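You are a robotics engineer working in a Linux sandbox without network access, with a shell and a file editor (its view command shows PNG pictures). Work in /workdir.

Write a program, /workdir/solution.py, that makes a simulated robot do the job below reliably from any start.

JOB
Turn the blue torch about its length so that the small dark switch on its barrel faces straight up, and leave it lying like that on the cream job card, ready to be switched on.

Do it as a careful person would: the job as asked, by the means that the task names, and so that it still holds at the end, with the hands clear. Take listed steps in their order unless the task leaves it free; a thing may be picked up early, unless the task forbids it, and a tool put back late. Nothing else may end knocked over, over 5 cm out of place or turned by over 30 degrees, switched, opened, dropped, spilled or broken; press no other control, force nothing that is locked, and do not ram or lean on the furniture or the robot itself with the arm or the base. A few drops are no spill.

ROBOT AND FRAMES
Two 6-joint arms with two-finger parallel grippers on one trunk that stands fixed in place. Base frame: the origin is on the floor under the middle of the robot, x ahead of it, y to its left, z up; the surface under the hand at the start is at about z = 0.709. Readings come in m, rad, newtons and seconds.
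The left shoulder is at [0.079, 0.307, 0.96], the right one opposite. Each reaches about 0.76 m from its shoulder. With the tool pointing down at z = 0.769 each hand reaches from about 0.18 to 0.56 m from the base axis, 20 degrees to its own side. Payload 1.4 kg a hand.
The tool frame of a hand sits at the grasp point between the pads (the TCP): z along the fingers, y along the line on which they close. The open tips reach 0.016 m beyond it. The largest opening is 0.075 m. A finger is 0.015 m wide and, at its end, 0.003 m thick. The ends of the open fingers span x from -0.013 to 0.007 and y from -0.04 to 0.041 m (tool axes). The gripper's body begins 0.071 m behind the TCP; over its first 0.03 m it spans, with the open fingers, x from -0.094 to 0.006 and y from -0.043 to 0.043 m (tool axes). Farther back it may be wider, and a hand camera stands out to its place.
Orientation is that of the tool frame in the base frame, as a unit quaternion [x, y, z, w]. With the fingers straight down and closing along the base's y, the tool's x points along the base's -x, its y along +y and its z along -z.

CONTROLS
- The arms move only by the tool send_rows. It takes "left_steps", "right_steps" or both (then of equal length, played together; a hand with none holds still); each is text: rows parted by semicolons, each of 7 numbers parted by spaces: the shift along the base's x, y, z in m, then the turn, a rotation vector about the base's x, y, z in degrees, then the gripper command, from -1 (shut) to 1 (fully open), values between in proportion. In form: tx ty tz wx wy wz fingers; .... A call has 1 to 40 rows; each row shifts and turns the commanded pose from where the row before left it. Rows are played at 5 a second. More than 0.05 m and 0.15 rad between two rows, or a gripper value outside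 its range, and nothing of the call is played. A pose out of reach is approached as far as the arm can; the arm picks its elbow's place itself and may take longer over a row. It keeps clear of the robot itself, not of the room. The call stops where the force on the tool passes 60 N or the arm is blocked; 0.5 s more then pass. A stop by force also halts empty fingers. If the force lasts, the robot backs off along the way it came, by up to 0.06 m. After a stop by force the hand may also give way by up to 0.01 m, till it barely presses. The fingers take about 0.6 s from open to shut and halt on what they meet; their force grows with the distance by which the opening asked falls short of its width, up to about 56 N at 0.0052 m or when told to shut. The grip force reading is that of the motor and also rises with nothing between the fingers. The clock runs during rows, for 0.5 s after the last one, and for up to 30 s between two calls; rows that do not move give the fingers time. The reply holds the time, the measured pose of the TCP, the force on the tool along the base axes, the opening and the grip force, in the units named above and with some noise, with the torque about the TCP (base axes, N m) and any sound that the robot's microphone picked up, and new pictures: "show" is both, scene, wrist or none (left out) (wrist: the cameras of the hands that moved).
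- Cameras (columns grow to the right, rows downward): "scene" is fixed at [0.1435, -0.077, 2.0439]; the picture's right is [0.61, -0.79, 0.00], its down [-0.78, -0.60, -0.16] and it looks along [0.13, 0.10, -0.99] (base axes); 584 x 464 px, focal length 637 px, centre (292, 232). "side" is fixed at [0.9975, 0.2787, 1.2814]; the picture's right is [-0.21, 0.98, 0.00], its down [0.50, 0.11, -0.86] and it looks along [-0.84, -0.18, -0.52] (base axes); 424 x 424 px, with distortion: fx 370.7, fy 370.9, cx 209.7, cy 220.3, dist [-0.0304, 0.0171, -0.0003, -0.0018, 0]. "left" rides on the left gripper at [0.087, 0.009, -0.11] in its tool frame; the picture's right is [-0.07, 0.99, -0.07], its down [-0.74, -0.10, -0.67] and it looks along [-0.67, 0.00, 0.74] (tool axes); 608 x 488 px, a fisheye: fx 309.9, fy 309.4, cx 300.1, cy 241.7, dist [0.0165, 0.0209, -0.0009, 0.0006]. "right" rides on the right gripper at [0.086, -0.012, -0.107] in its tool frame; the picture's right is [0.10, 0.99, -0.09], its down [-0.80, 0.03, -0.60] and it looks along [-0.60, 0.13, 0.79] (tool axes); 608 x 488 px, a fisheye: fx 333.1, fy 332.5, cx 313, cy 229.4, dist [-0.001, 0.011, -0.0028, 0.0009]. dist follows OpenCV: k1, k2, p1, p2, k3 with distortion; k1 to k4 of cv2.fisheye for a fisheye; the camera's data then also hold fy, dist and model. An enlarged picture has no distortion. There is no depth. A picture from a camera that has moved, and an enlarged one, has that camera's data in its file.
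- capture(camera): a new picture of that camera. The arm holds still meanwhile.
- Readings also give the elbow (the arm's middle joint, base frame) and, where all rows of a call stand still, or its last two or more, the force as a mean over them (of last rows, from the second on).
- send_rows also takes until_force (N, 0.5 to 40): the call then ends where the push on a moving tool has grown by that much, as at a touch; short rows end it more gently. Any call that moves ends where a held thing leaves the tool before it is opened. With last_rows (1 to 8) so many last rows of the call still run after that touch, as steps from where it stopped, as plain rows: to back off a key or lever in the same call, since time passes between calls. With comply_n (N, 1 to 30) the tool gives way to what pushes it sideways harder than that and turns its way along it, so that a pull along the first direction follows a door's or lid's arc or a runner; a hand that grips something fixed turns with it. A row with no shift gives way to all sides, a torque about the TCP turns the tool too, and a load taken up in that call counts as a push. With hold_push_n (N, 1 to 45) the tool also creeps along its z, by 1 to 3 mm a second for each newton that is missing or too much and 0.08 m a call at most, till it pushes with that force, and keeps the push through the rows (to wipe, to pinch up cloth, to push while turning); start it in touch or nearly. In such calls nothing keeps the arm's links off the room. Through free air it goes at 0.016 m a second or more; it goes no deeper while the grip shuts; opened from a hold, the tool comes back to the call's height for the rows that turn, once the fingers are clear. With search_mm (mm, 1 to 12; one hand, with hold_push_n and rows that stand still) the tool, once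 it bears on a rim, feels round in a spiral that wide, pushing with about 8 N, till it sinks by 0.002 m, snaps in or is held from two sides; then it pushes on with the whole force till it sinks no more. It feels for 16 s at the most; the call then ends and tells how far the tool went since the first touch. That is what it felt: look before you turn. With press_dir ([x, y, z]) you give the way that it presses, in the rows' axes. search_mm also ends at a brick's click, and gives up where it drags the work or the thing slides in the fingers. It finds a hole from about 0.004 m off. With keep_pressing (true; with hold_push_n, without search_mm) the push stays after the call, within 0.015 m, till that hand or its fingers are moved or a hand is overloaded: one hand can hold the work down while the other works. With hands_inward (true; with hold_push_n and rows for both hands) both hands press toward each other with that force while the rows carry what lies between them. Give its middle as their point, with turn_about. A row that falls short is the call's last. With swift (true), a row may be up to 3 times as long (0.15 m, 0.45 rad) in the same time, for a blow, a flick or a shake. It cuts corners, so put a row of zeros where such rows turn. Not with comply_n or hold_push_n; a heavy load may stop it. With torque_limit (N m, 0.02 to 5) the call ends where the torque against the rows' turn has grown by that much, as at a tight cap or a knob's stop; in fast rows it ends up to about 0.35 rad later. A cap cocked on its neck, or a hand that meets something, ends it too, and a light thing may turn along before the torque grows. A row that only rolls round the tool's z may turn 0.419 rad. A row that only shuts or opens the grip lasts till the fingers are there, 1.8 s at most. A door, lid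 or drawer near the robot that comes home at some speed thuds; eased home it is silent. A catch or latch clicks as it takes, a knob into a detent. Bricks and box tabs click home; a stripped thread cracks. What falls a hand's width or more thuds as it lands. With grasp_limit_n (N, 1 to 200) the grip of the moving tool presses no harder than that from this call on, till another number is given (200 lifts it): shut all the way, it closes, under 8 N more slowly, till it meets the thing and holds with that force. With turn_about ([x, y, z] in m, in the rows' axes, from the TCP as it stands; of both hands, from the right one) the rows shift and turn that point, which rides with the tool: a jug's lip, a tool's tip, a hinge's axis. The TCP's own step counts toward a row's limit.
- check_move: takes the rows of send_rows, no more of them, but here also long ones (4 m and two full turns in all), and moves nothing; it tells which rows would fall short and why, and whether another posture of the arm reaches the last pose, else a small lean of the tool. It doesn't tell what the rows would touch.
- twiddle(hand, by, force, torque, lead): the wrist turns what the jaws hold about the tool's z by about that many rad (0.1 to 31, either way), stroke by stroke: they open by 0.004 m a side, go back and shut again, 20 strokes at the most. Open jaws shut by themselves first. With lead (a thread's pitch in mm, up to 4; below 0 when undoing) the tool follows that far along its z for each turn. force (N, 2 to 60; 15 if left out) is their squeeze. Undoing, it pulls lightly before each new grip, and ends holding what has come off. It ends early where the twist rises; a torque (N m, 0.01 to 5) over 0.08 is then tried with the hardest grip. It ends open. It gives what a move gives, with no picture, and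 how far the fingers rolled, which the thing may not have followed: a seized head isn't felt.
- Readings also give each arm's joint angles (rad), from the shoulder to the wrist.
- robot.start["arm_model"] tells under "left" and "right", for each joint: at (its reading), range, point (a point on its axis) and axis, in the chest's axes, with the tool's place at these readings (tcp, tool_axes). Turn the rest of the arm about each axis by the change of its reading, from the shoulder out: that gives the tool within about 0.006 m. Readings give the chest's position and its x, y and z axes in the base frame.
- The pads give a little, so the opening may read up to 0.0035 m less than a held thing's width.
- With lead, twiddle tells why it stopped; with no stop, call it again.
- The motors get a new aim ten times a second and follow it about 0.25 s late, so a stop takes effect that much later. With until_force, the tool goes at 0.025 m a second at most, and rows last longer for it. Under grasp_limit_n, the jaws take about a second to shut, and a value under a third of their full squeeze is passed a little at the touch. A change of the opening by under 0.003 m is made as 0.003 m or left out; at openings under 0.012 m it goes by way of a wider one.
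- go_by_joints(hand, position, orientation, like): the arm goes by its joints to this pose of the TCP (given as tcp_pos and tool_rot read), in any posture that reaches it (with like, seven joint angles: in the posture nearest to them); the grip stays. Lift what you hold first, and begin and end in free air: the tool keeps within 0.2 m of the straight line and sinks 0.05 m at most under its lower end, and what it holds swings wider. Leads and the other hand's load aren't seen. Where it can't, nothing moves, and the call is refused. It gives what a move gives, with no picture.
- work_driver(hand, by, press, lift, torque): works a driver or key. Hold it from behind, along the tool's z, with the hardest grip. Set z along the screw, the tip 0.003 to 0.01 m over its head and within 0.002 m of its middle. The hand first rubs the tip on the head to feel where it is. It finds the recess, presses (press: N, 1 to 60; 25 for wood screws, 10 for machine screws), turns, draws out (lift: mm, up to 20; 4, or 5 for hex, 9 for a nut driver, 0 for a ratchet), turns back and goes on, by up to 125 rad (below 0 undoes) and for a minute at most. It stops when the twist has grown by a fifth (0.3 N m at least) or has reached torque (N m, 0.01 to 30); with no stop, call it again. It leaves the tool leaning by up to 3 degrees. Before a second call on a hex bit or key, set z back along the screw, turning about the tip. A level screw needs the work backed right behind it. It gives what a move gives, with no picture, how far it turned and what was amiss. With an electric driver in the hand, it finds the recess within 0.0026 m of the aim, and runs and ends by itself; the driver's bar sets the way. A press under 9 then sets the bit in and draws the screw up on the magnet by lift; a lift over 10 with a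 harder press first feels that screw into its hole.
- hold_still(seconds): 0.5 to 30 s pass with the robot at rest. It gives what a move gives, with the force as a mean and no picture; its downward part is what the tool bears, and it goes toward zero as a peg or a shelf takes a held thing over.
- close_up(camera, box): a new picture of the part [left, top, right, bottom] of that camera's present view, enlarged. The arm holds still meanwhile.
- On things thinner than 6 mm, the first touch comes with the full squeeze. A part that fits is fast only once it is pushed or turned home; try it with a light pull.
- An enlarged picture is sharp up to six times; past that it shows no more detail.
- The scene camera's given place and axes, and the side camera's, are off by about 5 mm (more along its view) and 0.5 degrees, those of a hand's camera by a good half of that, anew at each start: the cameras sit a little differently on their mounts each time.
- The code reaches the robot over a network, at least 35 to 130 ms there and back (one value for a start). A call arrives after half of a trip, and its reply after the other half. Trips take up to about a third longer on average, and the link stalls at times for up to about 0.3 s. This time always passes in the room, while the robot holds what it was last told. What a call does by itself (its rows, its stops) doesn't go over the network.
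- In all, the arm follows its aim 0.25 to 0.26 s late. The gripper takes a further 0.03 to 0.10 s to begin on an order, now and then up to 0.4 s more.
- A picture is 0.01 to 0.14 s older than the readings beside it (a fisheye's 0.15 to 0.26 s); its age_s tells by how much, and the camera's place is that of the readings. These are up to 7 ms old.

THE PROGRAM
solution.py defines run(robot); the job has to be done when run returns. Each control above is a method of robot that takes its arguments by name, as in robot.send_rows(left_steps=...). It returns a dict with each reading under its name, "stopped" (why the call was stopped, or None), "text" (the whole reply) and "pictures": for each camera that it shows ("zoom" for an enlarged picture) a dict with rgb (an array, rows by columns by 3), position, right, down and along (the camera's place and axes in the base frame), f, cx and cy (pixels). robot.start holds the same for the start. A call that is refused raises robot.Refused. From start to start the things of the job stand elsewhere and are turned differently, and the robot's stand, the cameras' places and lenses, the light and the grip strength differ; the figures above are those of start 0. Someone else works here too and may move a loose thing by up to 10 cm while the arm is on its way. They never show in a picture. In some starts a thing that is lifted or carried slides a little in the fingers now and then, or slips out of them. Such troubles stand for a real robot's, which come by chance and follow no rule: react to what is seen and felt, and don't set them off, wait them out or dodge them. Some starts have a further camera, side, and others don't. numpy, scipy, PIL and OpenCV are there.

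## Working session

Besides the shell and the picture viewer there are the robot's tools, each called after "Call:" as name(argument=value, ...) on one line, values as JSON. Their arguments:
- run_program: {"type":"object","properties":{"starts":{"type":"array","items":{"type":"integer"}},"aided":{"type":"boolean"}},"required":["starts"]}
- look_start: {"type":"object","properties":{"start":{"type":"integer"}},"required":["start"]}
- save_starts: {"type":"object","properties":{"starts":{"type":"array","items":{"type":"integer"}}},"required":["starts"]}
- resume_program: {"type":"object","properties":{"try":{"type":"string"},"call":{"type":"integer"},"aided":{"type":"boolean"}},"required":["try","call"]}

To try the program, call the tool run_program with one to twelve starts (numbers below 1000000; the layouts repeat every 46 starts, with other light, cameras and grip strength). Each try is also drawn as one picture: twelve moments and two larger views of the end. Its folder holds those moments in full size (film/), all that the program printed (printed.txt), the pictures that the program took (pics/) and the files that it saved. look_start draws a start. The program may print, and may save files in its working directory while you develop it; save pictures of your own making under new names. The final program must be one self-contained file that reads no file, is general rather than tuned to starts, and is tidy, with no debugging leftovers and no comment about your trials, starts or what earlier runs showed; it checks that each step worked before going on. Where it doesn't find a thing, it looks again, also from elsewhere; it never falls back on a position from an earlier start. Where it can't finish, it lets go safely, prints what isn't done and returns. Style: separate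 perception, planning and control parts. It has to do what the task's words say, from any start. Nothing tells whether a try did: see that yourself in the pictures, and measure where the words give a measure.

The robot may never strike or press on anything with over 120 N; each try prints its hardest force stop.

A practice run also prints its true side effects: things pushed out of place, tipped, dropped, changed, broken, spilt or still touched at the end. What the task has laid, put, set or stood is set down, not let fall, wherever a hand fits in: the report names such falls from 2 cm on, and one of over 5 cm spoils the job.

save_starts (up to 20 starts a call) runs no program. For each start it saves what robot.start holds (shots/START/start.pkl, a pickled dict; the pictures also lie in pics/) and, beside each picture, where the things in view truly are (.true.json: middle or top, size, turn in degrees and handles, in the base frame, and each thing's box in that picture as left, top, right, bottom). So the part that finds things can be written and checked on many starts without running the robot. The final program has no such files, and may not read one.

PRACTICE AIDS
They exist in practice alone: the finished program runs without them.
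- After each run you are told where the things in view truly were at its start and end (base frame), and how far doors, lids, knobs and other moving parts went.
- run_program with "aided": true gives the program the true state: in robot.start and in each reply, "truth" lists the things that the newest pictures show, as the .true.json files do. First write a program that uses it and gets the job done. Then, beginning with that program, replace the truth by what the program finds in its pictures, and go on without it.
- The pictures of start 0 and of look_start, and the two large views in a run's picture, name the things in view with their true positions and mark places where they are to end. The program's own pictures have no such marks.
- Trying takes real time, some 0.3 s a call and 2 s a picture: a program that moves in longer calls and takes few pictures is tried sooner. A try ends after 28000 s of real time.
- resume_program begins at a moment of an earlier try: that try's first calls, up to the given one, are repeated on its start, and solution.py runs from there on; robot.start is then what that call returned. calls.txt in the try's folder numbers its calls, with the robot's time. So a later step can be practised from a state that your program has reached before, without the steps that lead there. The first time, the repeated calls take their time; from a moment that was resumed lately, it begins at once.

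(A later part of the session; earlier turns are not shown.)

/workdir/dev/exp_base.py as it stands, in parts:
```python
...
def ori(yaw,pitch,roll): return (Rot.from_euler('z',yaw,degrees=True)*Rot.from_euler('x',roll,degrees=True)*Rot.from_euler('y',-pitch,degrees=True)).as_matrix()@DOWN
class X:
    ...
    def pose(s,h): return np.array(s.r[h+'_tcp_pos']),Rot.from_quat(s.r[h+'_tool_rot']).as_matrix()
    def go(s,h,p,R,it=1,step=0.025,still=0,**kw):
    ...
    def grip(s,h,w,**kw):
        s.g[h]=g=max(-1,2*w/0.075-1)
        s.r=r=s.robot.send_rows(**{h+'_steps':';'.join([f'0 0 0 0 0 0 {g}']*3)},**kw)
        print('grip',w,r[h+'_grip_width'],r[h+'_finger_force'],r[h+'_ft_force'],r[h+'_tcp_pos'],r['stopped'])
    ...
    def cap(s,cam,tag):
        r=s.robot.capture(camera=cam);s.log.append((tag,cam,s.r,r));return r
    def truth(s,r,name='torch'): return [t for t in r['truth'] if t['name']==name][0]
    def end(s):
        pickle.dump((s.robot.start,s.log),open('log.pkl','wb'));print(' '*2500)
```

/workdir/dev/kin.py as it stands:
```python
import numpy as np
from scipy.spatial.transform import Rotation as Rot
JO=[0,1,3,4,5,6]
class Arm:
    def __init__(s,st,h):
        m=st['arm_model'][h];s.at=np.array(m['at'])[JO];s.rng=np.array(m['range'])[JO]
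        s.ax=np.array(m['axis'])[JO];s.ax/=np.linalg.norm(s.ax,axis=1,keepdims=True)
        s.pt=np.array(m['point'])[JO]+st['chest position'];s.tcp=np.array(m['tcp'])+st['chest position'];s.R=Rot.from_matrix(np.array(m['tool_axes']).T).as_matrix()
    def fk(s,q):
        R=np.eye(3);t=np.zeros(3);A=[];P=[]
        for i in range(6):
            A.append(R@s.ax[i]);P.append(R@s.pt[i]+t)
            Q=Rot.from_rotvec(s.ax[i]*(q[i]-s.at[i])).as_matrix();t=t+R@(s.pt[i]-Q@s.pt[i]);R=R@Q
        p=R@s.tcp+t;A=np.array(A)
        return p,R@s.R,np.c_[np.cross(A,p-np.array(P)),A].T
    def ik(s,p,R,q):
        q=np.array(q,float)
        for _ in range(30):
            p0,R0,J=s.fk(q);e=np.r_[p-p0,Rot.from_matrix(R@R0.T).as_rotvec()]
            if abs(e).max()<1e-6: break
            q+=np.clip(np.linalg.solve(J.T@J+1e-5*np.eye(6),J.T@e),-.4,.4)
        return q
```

```bash
cd /workdir; cat > dev/exp_servo.py <<'E'
BAND=np.radians([0.15,0.45,0.35,0.25,0.3,0.25])
def servo(s,h,p,R,it=1,step=0.025,still=0,quiet=False,tol=0.0005,**kw):
    if not hasattr(s,'aim'): s.aim={k:s.pose(k) for k in('left','right')};s.arm={k:Arm(s.robot.start,k) for k in('left','right')}
    A=s.arm[h];p=np.array(p,float);msg=''
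    for k in range(it):
        p0,R0=s.pose(h);g=s.g[h]
        if k and np.linalg.norm(p0-p)<tol and Rot.from_matrix(R0@R.T).magnitude()<tol*4: break
        q=A.ik(p0,R0,np.array(s.r[h+'_joint angles'])[JO]);qt=A.ik(p,R,q);lag=A.ik(*s.aim[h],q)-q;e=qt-q;sg=np.sign(e)
        big=np.abs(e).max()>0.1
        new=np.where(np.abs(e)<np.radians(0.06),np.clip(lag,-BAND,BAND)*0.7,sg*BAND if big else sg*np.maximum(sg*lag,0.6*BAND))
        pa,Ra,_=A.fk(qt+new)
        w=Rot.from_matrix(Ra@s.aim[h][1].T).as_rotvec();d=pa-s.aim[h][0]
        n=int(max(np.linalg.norm(d)/step,np.linalg.norm(w)/0.1))+1
        row=' '.join(f'{v:.6f}' for v in [*(d/n),*np.degrees(w/n),g])
        s.r=r=s.robot.send_rows(**{h+'_steps':';'.join([row]*n+[f'0 0 0 0 0 0 {g}']*(still+1))},**kw)
        s.aim[h]=(pa,Ra);p0,R0=s.pose(h)
        ex=[l for l in r['text'].split('\n') if not l.startswith(('left_','right_','chest','clock')) and 'joints allow' not in l]
        if r['stopped'] or ex: s.aim[h]=(p0,R0)
        msg+=f" {np.round((p0-p)*1e3,1)}{np.round(np.degrees(Rot.from_matrix(R0@R.T).as_rotvec())[0],2)} {r['stopped'] or ''}{ex or ''}"
    print(h,p,msg,s.r[h+'_ft_force'])
    return s.r
X.go=servo
def short(t): return f"{t['centre']} yaw {t['yaw']} tilt {t['tilt']}"
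E
cat dev/kin.py dev/exp_base.py dev/exp_servo.py - > solution.py <<'E'
def run(robot):
    x=X(robot);s=robot.start;h='right'
    card=np.array(x.truth(s,'job card')['centre']);t=x.truth(s);L=t['size'][0]
    x.go('left',[0.25,0.38,1.0],ori(-30,10,0))
    yaw=t['yaw']+180;a=np.array([np.cos(np.radians(yaw)),np.sin(np.radians(yaw)),0])
    off=np.array([0.002,0.001,0.002])
    def tcp(c,roll): return c+off+Rot.from_rotvec(a*np.radians(roll)).apply([0,0,0.007])
    c=np.array(t['handles'][0])-0.015*a;z0=c[2]=0.797
    x.go(h,tcp(c,0)+[0,0,0.08],ori(yaw,15,0));x.grip(h,0.18*L+0.008)
    x.go(h,tcp(c,0)+[0,0,0.03],ori(yaw,15,0),3)
    x.go(h,tcp(c,0),ori(yaw,15,0),2,step=0.005)
    x.grip(h,0,grasp_limit_n=30)
    x.go(h,tcp(c,0)+[0,0,0.04],ori(yaw,15,0),2,step=0.008)
    home=np.r_[card[:2],z0]
    for k,roll in enumerate([0,-0.8,-1.3,-0.3,-1.8,0.2,-2.5,1,-0.8,-0.55,-1.05]):
        x.go(h,tcp(home,roll)+[0,0,0.012],ori(yaw,15,roll),3)
        x.go(h,tcp(home,roll)+[0,0,0.0],ori(yaw,15,roll),4,step=0.003);r=x.cap(h,'set');msg=f'TT {roll} set {short(x.truth(r))}'
        w=x.r[h+'_grip_width']
        x.grip(h,w+0.003);msg+=f" w {w} {x.r[h+'_grip_width']} open {x.truth(x.r)['tilt']}"
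        x.grip(h,w+0.014);msg+=f" wide {x.truth(x.r)['tilt']}"
        for sec in(1,5,20):
            r=robot.hold_still(seconds=sec);msg+=f" {x.truth(r)['tilt']}"
        x.go(h,tcp(home,roll)+[0,0,0.04],ori(yaw,15,roll),step=0.008,still=5);r=x.cap(h,'free');t=x.truth(r);print(msg,'free',short(t))
        c=np.r_[t['handles'][0][:2]-0.015*a[:2],z0];g=18-t['tilt']-0.8
        x.go(h,tcp(c,g)+[0,0,0.02],ori(yaw,15,g),2)
        x.go(h,tcp(c,g),ori(yaw,15,g),3,step=0.005)
        x.grip(h,0)
        x.go(h,tcp(c,g)+[0,0,0.015],ori(yaw,15,g),2,step=0.005)
    x.go(h,tcp(c,g),ori(yaw,15,g),2,step=0.005)
    x.grip(h,0.06);x.go(h,home+[0,0,0.1],ori(yaw,15,0))
    x.end()
E
```

```text
(no output)
```

Call:
run_program(starts=[21], aided=true)

```text
start 21: the program ran to its end; ended at 621 s after 268 calls; force stops 0; side effects: job card was pushed out of place; picture: runs/006_start21/film.png
truly, at the start (base frame, m): torch middle [0.333, 0.095, 0.801], turned -174.0 degrees; job card middle [0.314, -0.073, 0.778], turned 143.0 degrees; shaft blank middle [0.361, 0.173, 0.786], turned -85.0 degrees; dark green tray middle [0.377, 0.231, 0.793], turned -175.0 degrees; shaft blank middle [0.589, -0.257, 0.976], turned 6.0 degrees; shaft blank middle [0.595, -0.245, 0.972], turned 8.0 degrees; shaft blank middle [0.61, -0.207, 0.975], turned -169.0 degrees; shaft blank middle [0.609, -0.255, 0.967], turned 4.0 degrees; shaft blank middle [0.622, -0.242, 0.964], turned -2.0 degrees; shaft blank middle [0.63, -0.264, 0.967], turned 3.0 degrees; driving dog middle [0.478, -0.363, 0.784], turned 153.0 degrees; shaft blank middle [0.639, -0.281, 0.968], turned -4.0 degrees; shaft blank middle [0.664, -0.242, 0.962], turned -2.0 degrees; dog thumb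 screw middle [0.514, -0.381, 0.784], turned to 0.0 degrees (shut 0.0, open 810.0); shaft blank middle [0.651, -0.286, 0.961], turned -5.0 degrees; shaft blank middle [0.669, -0.278, 0.961], turned -5.0 degrees
truly, at the end (base frame, m): torch middle [0.344, 0.12, 0.8], turned -174.0 degrees; job card middle [0.348, -0.16, 0.778], turned 148.0 degrees; shaft blank middle [0.36, 0.193, 0.787], turned -87.0 degrees; dark green tray middle [0.377, 0.258, 0.793], turned -177.0 degrees; red parts bin middle [0.472, 0.441, 0.806], turned -173.0 degrees; steel shaft stand middle [0.416, 0.551, 0.798], turned 146.0 degrees; driving dog middle [0.478, -0.363, 0.784], turned 153.0 degrees; shaft blank middle [0.61, -0.207, 0.975], turned -169.0 degrees; shaft blank middle [0.595, -0.245, 0.972], turned 8.0 degrees; shaft blank middle [0.589, -0.257, 0.976], turned 6.0 degrees; shaft blank middle [0.609, -0.255, 0.967], turned 4.0 degrees; dog thumb screw middle [0.514, -0.381, 0.784], turned to 0.0 degrees (shut 0.0, open 810.0); shaft blank middle [0.622, -0.242, 0.964], turned -2.0 degrees; shaft blank middle [0.63, -0.264, 0.967], turned 3.0 degrees; shaft blank middle [0.664, -0.242, 0.962], turned -2.0 degrees; shaft blank middle [0.639, -0.281, 0.968], turned -4.0 degrees
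truly, parts that move: dog thumb screw turns from 0 (shut) to 810 (open) degrees: 0 at the start, 0 to 0 on the way, 0 at the end; yellow gauge case lid turns from 0 (shut) to 110 (open) degrees: -0 at the start, -0 to -0 on the way, -0 at the end
```

```bash
cd /workdir; R=$(ls -d runs/*_start21 | tail -1); head -24 $R/printed.txt | cut -c1-190; grep TT $R/printed.txt
```

```text
left [0.25 0.38 1.  ]  [0.  1.  2.3]-0.05  [2.3, -0.1, 0.5]
right [0.3441 0.0974 0.886 ]  [1.  1.5 2.3]0.49  [-4.3, -7.1, -1.0]
grip 0.039139999999999994 0.039 0.1 [-4.1, -6.4, -1.1] [0.3453, 0.0987, 0.8884] None
right [0.3441 0.0974 0.836 ]  [ 0.2 -0.   4.1]0.29  [-0.9 -0.  -0.7]0.12  [-0.6 -0.1  0.1]0.13  [3.2, 4.4, -0.5]
right [0.3441 0.0974 0.806 ]  [ 1.2  2.4 20.8]0.97  [ 1.   2.4 19.7]1.3  [-0.8, -2.8, 14.0]
grip 0 0.0 2.8 [-0.6, -0.7, 14.8] [0.3505, 0.1053, 0.8296] None
right [0.3441 0.0974 0.846 ]  [-0.9 -3.8 -5.2]-0.77  [-0.9  0.4  0.4]0.12  [-0.6, -1.0, -1.0]
right [ 0.316 -0.072  0.818]  [-1.  -0.5 -1.2]0.16  [-1.8 -1.3 -1. ]-0.23  [-0.5 -0.5 -0.4]-0.01  [-1.0, -0.9, 0.5]
right [ 0.316 -0.072  0.806]  [ 0.   0.  -0.2]0.28  [-2.3 -1.9 -2.6]-0.35  [ 0.2  0.2 -0.4]-0.1  [-0.2 -0.2 -1.2]-0.1  [2.7, 3.3, -1.4]
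grip 0.003 0.004 0.2 [1.8, 2.1, -1.1] [0.3161, -0.0726, 0.8048] None
grip 0.014 0.014 0.1 [0.9, 1.5, -1.2] [0.3162, -0.0726, 0.8048] None
right [ 0.316 -0.072  0.846]  [-1.2 -1.  -2.1]-0.22  [0.2, 0.1, -2.1]
TT 0 set [0.337, 0.105, 0.801] yaw -172.0 tilt 0 w 0.0 0.004 open 0 wide 0 0 0 0 free [0.337, 0.105, 0.801] yaw -172.0 tilt 0
right [0.3473 0.1064 0.8257]  [ 1.8 -0.6  3.7]0.29  [1.4 0.9 3.8]0.39  [-5.8, -9.0, 3.2]
right [0.3473 0.1064 0.8057]  [ 5.3  8.3 22.6]2.3  [ 9.6 13.9 21.2]4.07  [ 9.  13.6 19.6]3.73  [-2.4, -6.2, 18.4]
grip 0 0.0 28.1 [-1.1, -4.7, 17.6] [0.3584, 0.1215, 0.8262] None
right [0.3473 0.1064 0.8207]  [-12.8 -21.7  -7.2]-4.9  [-2.2 -3.2 -3.6]-0.56  [-4.1, -3.4, 0.5]
right [ 0.316  -0.0719  0.818 ]  [ 0.   1.3 -1. ]0.17  [-0.2  0.8 -0.2]-0.0  [ 0.3 -0.1 -0.3]-0.1  [0.6, 0.6, -0.2]
right [ 0.316  -0.0719  0.806 ]  [-0.2  0.5  1.5]0.24  [-0.9 -0.7 -0.7]0.36  [-2.1 -2.2 -2.8]-0.59  [ 0.2 -0.1 -0.6]-0.23  [0.9, -0.9, -2.5]
grip 0.003 0.004 0.1 [-0.4, -0.9, -2.1] [0.3165, -0.072, 0.8054] None
grip 0.014 0.014 0.1 [0.4, 1.1, -1.6] [0.3165, -0.072, 0.8054] None
right [ 0.316  -0.0719  0.846 ]  [ 0.3 -0.6 -0.8]0.17  [0.3, 0.3, -1.7]
TT -0.8 set [0.344, 0.12, 0.8] yaw -174.0 tilt 36 w 0.0 0.004 open 36 wide 36 36 36 36 free [0.344, 0.12, 0.8] yaw -174.0 tilt 36
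right [0.3548 0.1277 0.8256]  [ -76.7 -159.7  -24. ]-24.57 ['right hand out of reach, approached as far as the arm can: row 9 (row 9: joint 4 at its end (1 is at the shoulder); short by 0.00
TT 0 set [0.337, 0.105, 0.801] yaw -172.0 tilt 0 w 0.0 0.004 open 0 wide 0 0 0 0 free [0.337, 0.105, 0.801] yaw -172.0 tilt 0
TT -0.8 set [0.344, 0.12, 0.8] yaw -174.0 tilt 36 w 0.0 0.004 open 36 wide 36 36 36 36 free [0.344, 0.12, 0.8] yaw -174.0 tilt 36
TT -1.3 set [0.344, 0.12, 0.8] yaw -174.0 tilt 36 w 0.0 0.004 open 36 wide 36 36 36 36 free [0.344, 0.12, 0.8] yaw -174.0 tilt 36
TT -0.3 set [0.344, 0.12, 0.8] yaw -174.0 tilt 36 w 0.0 0.0038 open 36 wide 36 36 36 36 free [0.344, 0.12, 0.8] yaw -174.0 tilt 36
TT -1.8 set [0.344, 0.12, 0.8] yaw -174.0 tilt 36 w 0.0 0.0029 open 36 wide 36 36 36 36 free [0.344, 0.12, 0.8] yaw -174.0 tilt 36
TT 0.2 set [0.344, 0.12, 0.8] yaw -174.0 tilt 36 w 0.0 0.0032 open 36 wide 36 36 36 36 free [0.344, 0.12, 0.8] yaw -174.0 tilt 36
TT -2.5 set [0.344, 0.12, 0.8] yaw -174.0 tilt 36 w 0.0 0.0041 open 36 wide 36 36 36 36 free [0.344, 0.12, 0.8] yaw -174.0 tilt 36
TT 1 set [0.344, 0.12, 0.8] yaw -174.0 tilt 36 w 0.0 0.0038 open 36 wide 36 36 36 36 free [0.344, 0.12, 0.8] yaw -174.0 tilt 36
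TT -0.8 set [0.344, 0.12, 0.8] yaw -174.0 tilt 36 w 0.0 0.0038 open 36 wide 36 36 36 36 free [0.344, 0.12, 0.8] yaw -174.0 tilt 36
TT -0.55 set [0.344, 0.12, 0.8] yaw -174.0 tilt 36 w 0.0 0.004 open 36 wide 36 36 36 36 free [0.344, 0.12, 0.8] yaw -174.0 tilt 36
TT -1.05 set [0.344, 0.12, 0.8] yaw -174.0 tilt 36 w 0.0 0.004 open 36 wide 36 36 36 36 free [0.344, 0.12, 0.8] yaw -174.0 tilt 36
```

```bash
cd /workdir; python3 - <<'E'
s=open('solution.py').read()
s=s.replace("z0=c[2]=0.797","z0=c[2]=0.797;c[1]-=0.002").replace("0.18*L+0.008","0.18*L+0.005")
s=s.replace("        w=x.r[h+'_grip_width']\n","        w=x.r[h+'_grip_width']\n        if w<0.02: return x.end()\n").replace("(1,5,20)","(1,8)")
open('solution.py','w').write(s)
E
```

```text
(no output)
```

Call:
run_program(starts=[21], aided=true)

```text
start 21: the program ran to its end; ended at 434 s after 257 calls; force stops 0; side effects: none; picture: runs/007_start21/film.png
truly, at the start (base frame, m): torch middle [0.333, 0.095, 0.801], turned -174.0 degrees; job card middle [0.314, -0.073, 0.778], turned 143.0 degrees; shaft blank middle [0.361, 0.173, 0.786], turned -85.0 degrees; dark green tray middle [0.377, 0.231, 0.793], turned -175.0 degrees; shaft blank middle [0.589, -0.257, 0.976], turned 6.0 degrees; shaft blank middle [0.595, -0.245, 0.972], turned 8.0 degrees; shaft blank middle [0.61, -0.207, 0.975], turned -169.0 degrees; shaft blank middle [0.609, -0.255, 0.967], turned 4.0 degrees; shaft blank middle [0.622, -0.242, 0.964], turned -2.0 degrees; shaft blank middle [0.63, -0.264, 0.967], turned 3.0 degrees; driving dog middle [0.478, -0.363, 0.784], turned 153.0 degrees; shaft blank middle [0.639, -0.281, 0.968], turned -4.0 degrees; shaft blank middle [0.664, -0.242, 0.962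], turned -2.0 degrees; dog thumb screw middle [0.514, -0.381, 0.784], turned to 0.0 degrees (shut 0.0, open 810.0); shaft blank middle [0.651, -0.286, 0.961], turned -5.0 degrees; shaft blank middle [0.669, -0.278, 0.961], turned -5.0 degrees
truly, at the end (base frame, m): torch middle [0.307, -0.071, 0.801], turned -175.0 degrees; job card middle [0.301, -0.087, 0.778], turned 140.0 degrees; shaft blank middle [0.361, 0.173, 0.786], turned -85.0 degrees; dark green tray middle [0.377, 0.231, 0.793], turned -175.0 degrees; red parts bin middle [0.472, 0.441, 0.806], turned -173.0 degrees; steel shaft stand middle [0.416, 0.551, 0.798], turned 146.0 degrees; shaft blank middle [0.61, -0.207, 0.975], turned -169.0 degrees; shaft blank middle [0.595, -0.245, 0.972], turned 8.0 degrees; shaft blank middle [0.589, -0.257, 0.976], turned 6.0 degrees; driving dog middle [0.478, -0.363, 0.784], turned 153.0 degrees; shaft blank middle [0.609, -0.255, 0.967], turned 4.0 degrees; shaft blank middle [0.622, -0.242, 0.964], turned -2.0 degrees; shaft blank middle [0.63, -0.264, 0.967], turned 3.0 degrees; dog thumb screw middle [0.514, -0.381, 0.784], turned to 0.0 degrees (shut 0.0, open 810.0); shaft blank middle [0.639, -0.281, 0.968], turned -4.0 degrees; shaft blank middle [0.664, -0.242, 0.962], turned -2.0 degrees
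truly, parts that move: dog thumb screw turns from 0 (shut) to 810 (open) degrees: 0 at the start, 0 to 0 on the way, 0 at the end; yellow gauge case lid turns from 0 (shut) to 110 (open) degrees: -0 at the start, -0 to -0 on the way, -0 at the end
```

```bash
cd /workdir; R=$(ls -d runs/*_start21 | tail -1); sed -n 4,24p $R/printed.txt | cut -c1-190; grep TT $R/printed.txt
```

```text
right [0.3441 0.0954 0.836 ]  [-0.1  1.3  3.5]0.42  [ 0.3 -0.   0.6]0.07  [ 0.1  0.2 -1.9]-0.11  [-2.8, -4.3, 0.2]
right [0.3441 0.0954 0.806 ]  [-0.7  0.7  1.9]0.03  [-0.2 -0.   0.8]0.05  [0.5, 0.6, 3.0]
grip 0 0.0306 31.4 [-3.8, -5.6, 1.8] [0.3441, 0.0963, 0.806] None
right [0.3441 0.0954 0.846 ]  [ -1.3  -3.3 -12.7]-1.3  [0.  1.3 2.9]0.36  [2.6, 3.4, -2.3]
right [ 0.316 -0.072  0.818]  [-2.  -1.7 -4.7]-0.67  [-0.2 -0.6 -0.9]-0.14  [-0.3  0.6  0.4]0.02  [2.3, 1.3, -2.0]
right [ 0.316 -0.072  0.806]  [-1.5 -1.5 -1.8]-0.43  [-0.8 -1.6 -1.6]-0.23  [-0.3 -0.3 -0.6]-0.07  [-0.2 -0.4 -0.6]-0.07  [-1.1, -1.1, -1.8]
grip 0.0336 0.0336 0.1 [1.1, 0.1, -1.8] [0.3158, -0.0725, 0.8054] None
grip 0.0446 0.0446 0.1 [-0.8, -0.5, -1.3] [0.3158, -0.0725, 0.8055] None
right [ 0.316 -0.072  0.846]  [-1.2 -0.4 -1.6]-0.41  [-0.1, -0.7, -1.4]
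TT 0 set [0.304, -0.075, 0.803] yaw -175.0 tilt 0 w 0.0306 0.0336 open 0 wide 0 0 0 free [0.305, -0.075, 0.801] yaw -175.0 tilt 0
right [ 0.3163 -0.0756  0.8257]  [-0.3  1.4 -0.6]0.02  [ 0.8 -1.   0.1]-0.07  [3.0, 3.2, -1.9]
right [ 0.3163 -0.0756  0.8057]  [-0.7  0.3 -0.6]0.14  [-0.3 -1.4 -1. ]-0.09  [0.5 0.4 0.9]-0.1  [-2.2, -3.0, 0.1]
grip 0 0.0293 25.7 [-0.5, -0.7, 0.5] [0.3169, -0.0749, 0.8067] None
right [ 0.3163 -0.0756  0.8207]  [-3.3 -3.7 -6.1]-1.05  [-0.2 -1.5 -0.7]-0.44  [0.3, 0.4, -4.1]
right [ 0.316  -0.0719  0.818 ]  [-1.6 -1.8 -2.8]-0.37  [ 0.  -0.5 -0.5]-0.41  [-0.2  0.5 -1. ]-0.13  [0.7, 1.3, -2.0]
right [ 0.316  -0.0719  0.806 ]  [-0.1  0.1  2.9]0.26  [1.5 1.7 2.9]0.26  [2.  1.5 2.8]0.4  [1.7 1.6 2.6]0.38  [-1.8, -1.2, 6.3]
grip 0.0323 0.0323 0.3 [0.6, 0.8, 1.1] [0.3179, -0.0701, 0.8092] None
grip 0.0433 0.0433 0.0 [-0.6, 0.0, 0.8] [0.318, -0.0699, 0.8092] None
right [ 0.316  -0.0719  0.846 ]  [-0.3 -0.4 -1.9]-0.27  [1.0, 0.5, -0.6]
TT -0.8 set [0.306, -0.072, 0.802] yaw -174.0 tilt 18 w 0.0293 0.0323 open 21 wide 36 36 36 free [0.303, -0.071, 0.801] yaw -176.0 tilt 36
right [ 0.3138 -0.0693  0.8256]  [-0.6  1.1  1.2]0.23  [ 0.2 -0.7 -0.7]-0.36  [-1.2, -2.1, 1.0]
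TT 0 set [0.304, -0.075, 0.803] yaw -175.0 tilt 0 w 0.0306 0.0336 open 0 wide 0 0 0 free [0.305, -0.075, 0.801] yaw -175.0 tilt 0
TT -0.8 set [0.306, -0.072, 0.802] yaw -174.0 tilt 18 w 0.0293 0.0323 open 21 wide 36 36 36 free [0.303, -0.071, 0.801] yaw -176.0 tilt 36
TT -1.3 set [0.303, -0.074, 0.802] yaw -173.0 tilt 19 w 0.0293 0.0324 open 23 wide 36 36 36 free [0.303, -0.067, 0.801] yaw -175.0 tilt 36
TT -0.3 set [0.305, -0.074, 0.803] yaw -173.0 tilt 17 w 0.0293 0.0324 open 11 wide 0 0 0 free [0.306, -0.081, 0.801] yaw -172.0 tilt 0
TT -1.8 set [0.306, -0.073, 0.802] yaw -173.0 tilt 19 w 0.0293 0.0323 open 36 wide 36 36 36 free [0.306, -0.071, 0.801] yaw -173.0 tilt 36
TT 0.2 set [0.305, -0.074, 0.803] yaw -173.0 tilt 17 w 0.0293 0.0324 open 13 wide 0 0 0 free [0.306, -0.081, 0.801] yaw -172.0 tilt 0
TT -2.5 set [0.307, -0.074, 0.802] yaw -173.0 tilt 20 w 0.0293 0.0323 open 25 wide 36 36 36 free [0.304, -0.07, 0.801] yaw -174.0 tilt 36
TT 1 set [0.304, -0.076, 0.802] yaw -174.0 tilt 16 w 0.0294 0.0324 open 0 wide 0 0 0 free [0.303, -0.077, 0.801] yaw -173.0 tilt 0
TT -0.8 set [0.307, -0.074, 0.802] yaw -174.0 tilt 18 w 0.0293 0.0323 open 14 wide 0 0 0 free [0.307, -0.081, 0.801] yaw -173.0 tilt 0
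TT -0.55 set [0.306, -0.073, 0.802] yaw -174.0 tilt 18 w 0.0293 0.0323 open 14 wide 0 0 0 free [0.307, -0.08, 0.801] yaw -173.0 tilt 0
TT -1.05 set [0.307, -0.073, 0.802] yaw -173.0 tilt 18 w 0.0293 0.0323 open 36 wide 36 36 36 free [0.306, -0.072, 0.801] yaw -174.0 tilt 36
```

```bash
cd /workdir && ls . dev runs && wc -l dev/*.py && cat dev/cam.py dev/kin.py
```

```text
.:
dev
pics
runs
shots
solution.py
start0

dev:
c.png
cam.py
crops.py
exp_base.py
exp_servo.py
fitq.py
kin.py
list.py
mont.py
pnp.pkl
pnp.py
prof.py
scene0.png
scene1.png
scene2.png
stats.py
tf.py

runs:
003_start1
003_start3
004_start21
004_start3
004_start32
005_start21
006_start21
007_start21
   25 dev/cam.py
   15 dev/crops.py
   36 dev/exp_base.py
   23 dev/exp_servo.py
   28 dev/fitq.py
   22 dev/kin.py
   18 dev/list.py
   11 dev/mont.py
   32 dev/pnp.py
   16 dev/prof.py
   24 dev/stats.py
   80 dev/tf.py
  330 total
import numpy as np, cv2
from scipy.spatial.transform import Rotation as Rot
np.set_printoptions(precision=4,suppress=True,linewidth=200)
def axes(p): return np.stack([p['right'],p['down'],p['along']],1)
def rays(p,uv):
    uv=np.asarray(uv,float)
    m=(uv-[p['cx'],p['cy']])/[p['f'],p.get('fy',p['f'])]
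    if p.get('model')=='fisheye':
        k=p['dist'];rd=np.linalg.norm(m,axis=-1)+1e-12;t=rd.copy()
        for _ in range(12): t=rd/(1+k[0]*t**2+k[1]*t**4+k[2]*t**6+k[3]*t**8)
        return np.concatenate([m*(np.sin(t)/rd)[...,None],np.cos(t)[...,None]],-1)
    if p.get('model')=='radial':
        m=cv2.undistortPoints(m.reshape(-1,1,2),np.eye(3),np.array(p['dist'])).reshape(m.shape)
    d=np.concatenate([m,np.ones_like(m[...,:1])],-1)
    return d/np.linalg.norm(d,axis=-1,keepdims=True)
def pix(p,X):
    X=np.asarray(X,float)
    if p.get('model')=='fisheye':
        k=p['dist'];r=np.linalg.norm(X[...,:2],axis=-1)+1e-12;t=np.arctan2(r,X[...,2])
        m=X[...,:2]*(t*(1+k[0]*t**2+k[1]*t**4+k[2]*t**6+k[3]*t**8)/r)[...,None]
    elif p.get('model')=='radial':
        m=cv2.projectPoints(X.reshape(-1,3),np.zeros(3),np.zeros(3),np.eye(3),np.array(p['dist']))[0].reshape(X.shape[:-1]+(2,))
    else: m=X[...,:2]/X[...,2:]
    return m*[p['f'],p.get('fy',p['f'])]+[p['cx'],p['cy']]
def proj(p,X): return pix(p,(np.asarray(X)-p['position'])@axes(p))
import numpy as np
from scipy.spatial.transform import Rotation as Rot
JO=[0,1,3,4,5,6]
class Arm:
    def __init__(s,st,h):
        m=st['arm_model'][h];s.at=np.array(m['at'])[JO];s.rng=np.array(m['range'])[JO]
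        s.ax=np.array(m['axis'])[JO];s.ax/=np.linalg.norm(s.ax,axis=1,keepdims=True)
        s.pt=np.array(m['point'])[JO]+st['chest position'];s.tcp=np.array(m['tcp'])+st['chest position'];s.R=Rot.from_matrix(np.array(m['tool_axes']).T).as_matrix()
    def fk(s,q):
        R=np.eye(3);t=np.zeros(3);A=[];P=[]
        for i in range(6):
            A.append(R@s.ax[i]);P.append(R@s.pt[i]+t)
            Q=Rot.from_rotvec(s.ax[i]*(q[i]-s.at[i])).as_matrix();t=t+R@(s.pt[i]-Q@s.pt[i]);R=R@Q
        p=R@s.tcp+t;A=np.array(A)
        return p,R@s.R,np.c_[np.cross(A,p-np.array(P)),A].T
    def ik(s,p,R,q):
        q=np.array(q,float)
        for _ in range(30):
            p0,R0,J=s.fk(q);e=np.r_[p-p0,Rot.from_matrix(R@R0.T).as_rotvec()]
            if abs(e).max()<1e-6: break
            q+=np.clip(np.linalg.solve(J.T@J+1e-5*np.eye(6),J.T@e),-.4,.4)
        return q
```

```bash
cd /workdir && cat dev/tf.py dev/exp_base.py dev/exp_servo.py
```

```text
from cam import *
from scipy import ndimage as ni
from scipy.optimize import least_squares
PROFILE=np.array([(0,0),(0,.118),(.012,.132),(.225,.132),(.26,.127),(.365,.09),(.85,.09),(.87,.085),(.895,.092),(.98,.092),(.997,.065),(1,0)])
def sdf_table(prof):
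    s,r=np.meshgrid(np.arange(-1,2,.004),np.arange(0,1,.004),indexing='ij');P=np.stack([s,r],-1)
    best=np.full(s.shape,9.)
    for a,b in zip(prof,prof[1:]):
        t=np.clip((P-a)@(b-a)/((b-a)@(b-a)),0,1);best=np.minimum(best,np.linalg.norm(P-a-t[...,None]*(b-a),axis=-1))
    ins=(s>0)&(s<1)&(r<np.interp(s,prof[1:,0],prof[1:,1]))
    return np.where(ins,-best,best)
SDF=sdf_table(PROFILE)
def miss(o,d,c,a,L,SDF=SDF):
    o=(o-c)/L;oa=o@a;da=d@a;op=o-oa*a;dp=d-da[:,None]*a
    n=np.linalg.norm(dp,axis=1)+1e-6;t=-(dp@op)/n**2;b=np.linalg.norm(op+t[:,None]*dp,axis=1)
    s0=oa+t*da+.5;k=da/n
    mid=(np.clip(s0,0,1)-s0)*k/(1+k*k);span=.16
    for N in(17,9,7):
        u=mid[:,None]+np.linspace(-span,span,N)
        v=ni.map_coordinates(SDF,[(s0[:,None]+k[:,None]*u+1)/.004,np.hypot(b[:,None],u)/.004],order=1,mode='nearest')
        mid=u[np.arange(len(u)),v.argmin(1)];span*=2/(N-1)
    return v.min(1)*L
def balance(rgb):
    im=cv2.GaussianBlur(rgb.astype(np.float32),(0,0),.8)
    g=im[::3,::3].reshape(-1,3);g=g[(g.mean(1)>20)&(g.mean(1)<130)&(np.ptp(g,axis=1)<0.3*g.max(1))]
    return im/np.median(g/g.mean(1,keepdims=True),0)
def outline(mask,feat):
    c=max(cv2.findContours(mask.astype(np.uint8),cv2.RETR_EXTERNAL,cv2.CHAIN_APPROX_NONE)[0],key=len)[:,0].astype(float)
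    t=ni.gaussian_filter1d(c,2.5,axis=0,order=1,mode='wrap');n=np.c_[-t[:,1],t[:,0]];n/=np.linalg.norm(n,axis=1,keepdims=True)+1e-9
    k=np.arange(-4,4.1,.5);P=c[:,None]+k[:,None]*n[:,None]
    v=ni.map_coordinates(feat,[P[...,1],P[...,0]],order=1,mode='nearest')
    g=np.maximum(-np.diff(v,axis=1),0)**2+1e-9
    e=c+n*((g@(k[1:]-.25))/g.sum(1))[:,None]
    H,W=mask.shape;ok=(c>3).all(1)&(c<[W-4,H-4]).all(1)
    return e[ok]+.5
def torch_pts(p,c):
    w=balance(p['rgb']);bl=(w[...,2]-w[...,0])/(w[...,2]+w[...,0]+20)
    m=ni.binary_fill_holes(ni.binary_closing(ni.binary_opening(bl>.14,iterations=1),iterations=2));lab,n=ni.label(m)
    uv=proj(p,c);d=np.zeros(m.shape,np.uint8);cv2.circle(d,tuple(np.int32(uv)),50,1,-1)
    l=np.bincount(lab[d>0])[1:].argmax()+1
    return outline(lab==l,w[...,2]-w[...,0]),bl
def ax(x): return np.array([np.cos(x[3])*np.cos(x[4]),np.sin(x[3])*np.cos(x[4]),np.sin(x[4])])
def switch(p,bl,c,a,L,W=.03,H=.104):
    up=np.array([0,0,1.])-a[2]*a;up/=np.linalg.norm(up);sd=np.cross(a,up)
    o=(p['position']-c)/L;D=np.hypot(o@up,o@sd);view=np.arctan2(o@sd,o@up)
    psi=np.arcsin(np.linspace(-.88,.88,177))
    def band(s0,s1):
        X=c+L*((np.linspace(s0,s1,9)-.5)[:,None,None]*a+.09*(np.cos(view+psi)[:,None]*up+np.sin(view+psi)[:,None]*sd))
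        uv=proj(p,X)-.5;return ni.map_coordinates(bl,[uv[...,1],uv[...,0]],order=1).mean(0)
    sh=-.008*(o@a)/D
    ref=band(.56,.6)/2+band(.37,.395)/2;dark=1-band(.445+sh,.485+sh)/np.maximum(ref,1e-3)
    b=lambda r,t:r*np.sin(t)/(D-r*np.cos(t))
    phi=np.radians(np.arange(-80,80,.25))
    E=np.array([b(np.hypot(W,h),phi+sg*np.arctan2(W,h)) for h in(.085,H) for sg in(-1,1)])
    cum=np.cumsum(dark-.5)-(dark-.5)/2;bb=b(.09,psi)
    sc=np.interp(E.max(0),bb,cum)-np.interp(E.min(0),bb,cum)
    # centre of the dark run
    k=sc.argmax();inn=(bb>E.min(0)[k]-.012/D)&(bb<E.max(0)[k]+.012/D)&(dark>.5)
    mid=(bb[inn].min()+bb[inn].max())/2;ph=np.interp(mid,(E.max(0)+E.min(0))/2,phi)
    return np.round([np.degrees(view),np.degrees(view+phi[k]),np.degrees(view+ph),np.ptp(bb[inn])/np.ptp(E[:,k])],2)
if __name__=='__main__':
    import pickle
    V=[]
    for s in(3,1):
        o=pickle.load(open(f'../runs/003_start{s}/probe.pkl','rb'))
        for cam in('scene','side'): V.append((s,cam,o[(0,'torch',cam)]['pictures']['zoom'],o['start']['truth'][0]))
    st,log=pickle.load(open('../runs/005_start21/log.pkl','rb'))
    for l in log[:3]+log[5:7]: V.append((21,l[1],list(l[3]['pictures'].values())[0],[t for t in l[3]['truth'] if t['name']=='torch'][0]))
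    import json
    for s in(5,7,8,12,13,14,15,16,19,23,24,31,32,33,34):
        d=pickle.load(open(f'../shots/{s}/start.pkl','rb'));V.append((s,'scene0',d['pictures']['scene'],json.load(open(f'../shots/{s}/pics/000_scene.true.json'))['things'][0]))
    for s,cam,p,t in V:
        uv,bl=torch_pts(p,t['centre']);d=rays(p,uv[::3])@axes(p).T;L=t['size'][0]/1.012
        x=np.r_[t['centre'],np.radians(t['yaw']+180),-.05];x[2]-=.003
        for fs in(5,1,.3): x=least_squares(lambda x:np.r_[1e3*miss(p['position'],d,x[:3],ax(x),L),(x[4]+.052)*10],x,loss='cauchy',f_scale=fs,x_scale=[.01]*3+[.1]*2,diff_step=1e-4).x
        r=1e3*miss(p['position'],d,x[:3],ax(x),L)
        w=balance(p['rgb'])
        try: sw=switch(p,w[...,2]-w[...,0],x[:3],ax(x),L)
        except Exception as e: sw=None
        print(s,cam,np.round((x[:3]-t['centre'])*1e3,1),np.round(np.degrees(x[3:])-[t['yaw']+180,0],1),'res %.2f'%np.median(abs(r)),sw)
import numpy as np, pickle, time
from scipy.spatial.transform import Rotation as Rot
np.set_printoptions(precision=4,suppress=True,linewidth=200)
DOWN=np.diag([-1.,1,-1])
def ori(yaw,pitch,roll): return (Rot.from_euler('z',yaw,degrees=True)*Rot.from_euler('x',roll,degrees=True)*Rot.from_euler('y',-pitch,degrees=True)).as_matrix()@DOWN
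class X:
    def __init__(s,robot):
        s.robot=robot;s.r=robot.start;s.g={'left':1,'right':1};s.log=[]
    def pose(s,h): return np.array(s.r[h+'_tcp_pos']),Rot.from_quat(s.r[h+'_tool_rot']).as_matrix()
    def go(s,h,p,R,it=1,step=0.025,still=0,**kw):
        for k in range(it):
            p0,R0=s.pose(h);g=s.g[h]
            w=Rot.from_matrix(R@R0.T).as_rotvec();d=np.array(p)-p0
            n=int(max(np.linalg.norm(d)/step,np.linalg.norm(w)/0.1))+1
            row=' '.join(f'{v:.6f}' for v in [*(d/n),*np.degrees(w/n),g])
            s.r=r=s.robot.send_rows(**{h+'_steps':';'.join([row]*n+[f'0 0 0 0 0 0 {g}']*still)},**kw)
            p0,R0=s.pose(h)
            print(h,np.array(p),'err',np.round((p0-p)*1e3,1),np.round(np.degrees(Rot.from_matrix(R0@R.T).as_rotvec()),1),r[h+'_ft_force'],r[h+'_grip_width'],r['stopped'],[l for l in r['text'].split('\n') if not l.startswith(('left_','right_','chest','clock')) and 'joints allow' not in l])
        return r
    def grip(s,h,w,**kw):
        s.g[h]=g=max(-1,2*w/0.075-1)
        s.r=r=s.robot.send_rows(**{h+'_steps':';'.join([f'0 0 0 0 0 0 {g}']*3)},**kw)
        print('grip',w,r[h+'_grip_width'],r[h+'_finger_force'],r[h+'_ft_force'],r[h+'_tcp_pos'],r['stopped'])
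    def zoom(s,cam,c,rad,tag):
        p=s.robot.start['pictures'][cam]
        d=np.array(c)-p['position'];z=d@p['along']
        u=p['cx']+p['f']*(d@p['right'])/z;v=p['cy']+p['f']*(d@p['down'])/z
        h=p['f']*rad/z;H,W=p['rgb'].shape[:2]
        try: r=s.robot.close_up(camera=cam,box=[max(0,int(u-h)),max(0,int(v-h)),min(W,int(u+h)),min(H,int(v+h))])
        except s.robot.Refused as e: print(e);return
        s.log.append((tag,cam,s.r,r));return r
    def cap(s,cam,tag):
        r=s.robot.capture(camera=cam);s.log.append((tag,cam,s.r,r));return r
    def truth(s,r,name='torch'): return [t for t in r['truth'] if t['name']==name][0]
    def end(s):
        pickle.dump((s.robot.start,s.log),open('log.pkl','wb'));print(' '*2500)
BAND=np.radians([0.15,0.45,0.35,0.25,0.3,0.25])
def servo(s,h,p,R,it=1,step=0.025,still=0,quiet=False,tol=0.0005,**kw):
    if not hasattr(s,'aim'): s.aim={k:s.pose(k) for k in('left','right')};s.arm={k:Arm(s.robot.start,k) for k in('left','right')}
    A=s.arm[h];p=np.array(p,float);msg=''
    for k in range(it):
        p0,R0=s.pose(h);g=s.g[h]
        if k and np.linalg.norm(p0-p)<tol and Rot.from_matrix(R0@R.T).magnitude()<tol*4: break
        q=A.ik(p0,R0,np.array(s.r[h+'_joint angles'])[JO]);qt=A.ik(p,R,q);lag=A.ik(*s.aim[h],q)-q;e=qt-q;sg=np.sign(e)
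        big=np.abs(e).max()>0.1
        new=np.where(np.abs(e)<np.radians(0.06),np.clip(lag,-BAND,BAND)*0.7,sg*BAND if big else sg*np.maximum(sg*lag,0.6*BAND))
        pa,Ra,_=A.fk(qt+new)
        w=Rot.from_matrix(Ra@s.aim[h][1].T).as_rotvec();d=pa-s.aim[h][0]
        n=int(max(np.linalg.norm(d)/step,np.linalg.norm(w)/0.1))+1
        row=' '.join(f'{v:.6f}' for v in [*(d/n),*np.degrees(w/n),g])
        s.r=r=s.robot.send_rows(**{h+'_steps':';'.join([row]*n+[f'0 0 0 0 0 0 {g}']*(still+1))},**kw)
        s.aim[h]=(pa,Ra);p0,R0=s.pose(h)
        ex=[l for l in r['text'].split('\n') if not l.startswith(('left_','right_','chest','clock')) and 'joints allow' not in l]
        if r['stopped'] or ex: s.aim[h]=(p0,R0)
        msg+=f" {np.round((p0-p)*1e3,1)}{np.round(np.degrees(Rot.from_matrix(R0@R.T).as_rotvec())[0],2)} {r['stopped'] or ''}{ex or ''}"
    print(h,p,msg,s.r[h+'_ft_force'])
    return s.r
X.go=servo
def short(t): return f"{t['centre']} yaw {t['yaw']} tilt {t['tilt']}"
```

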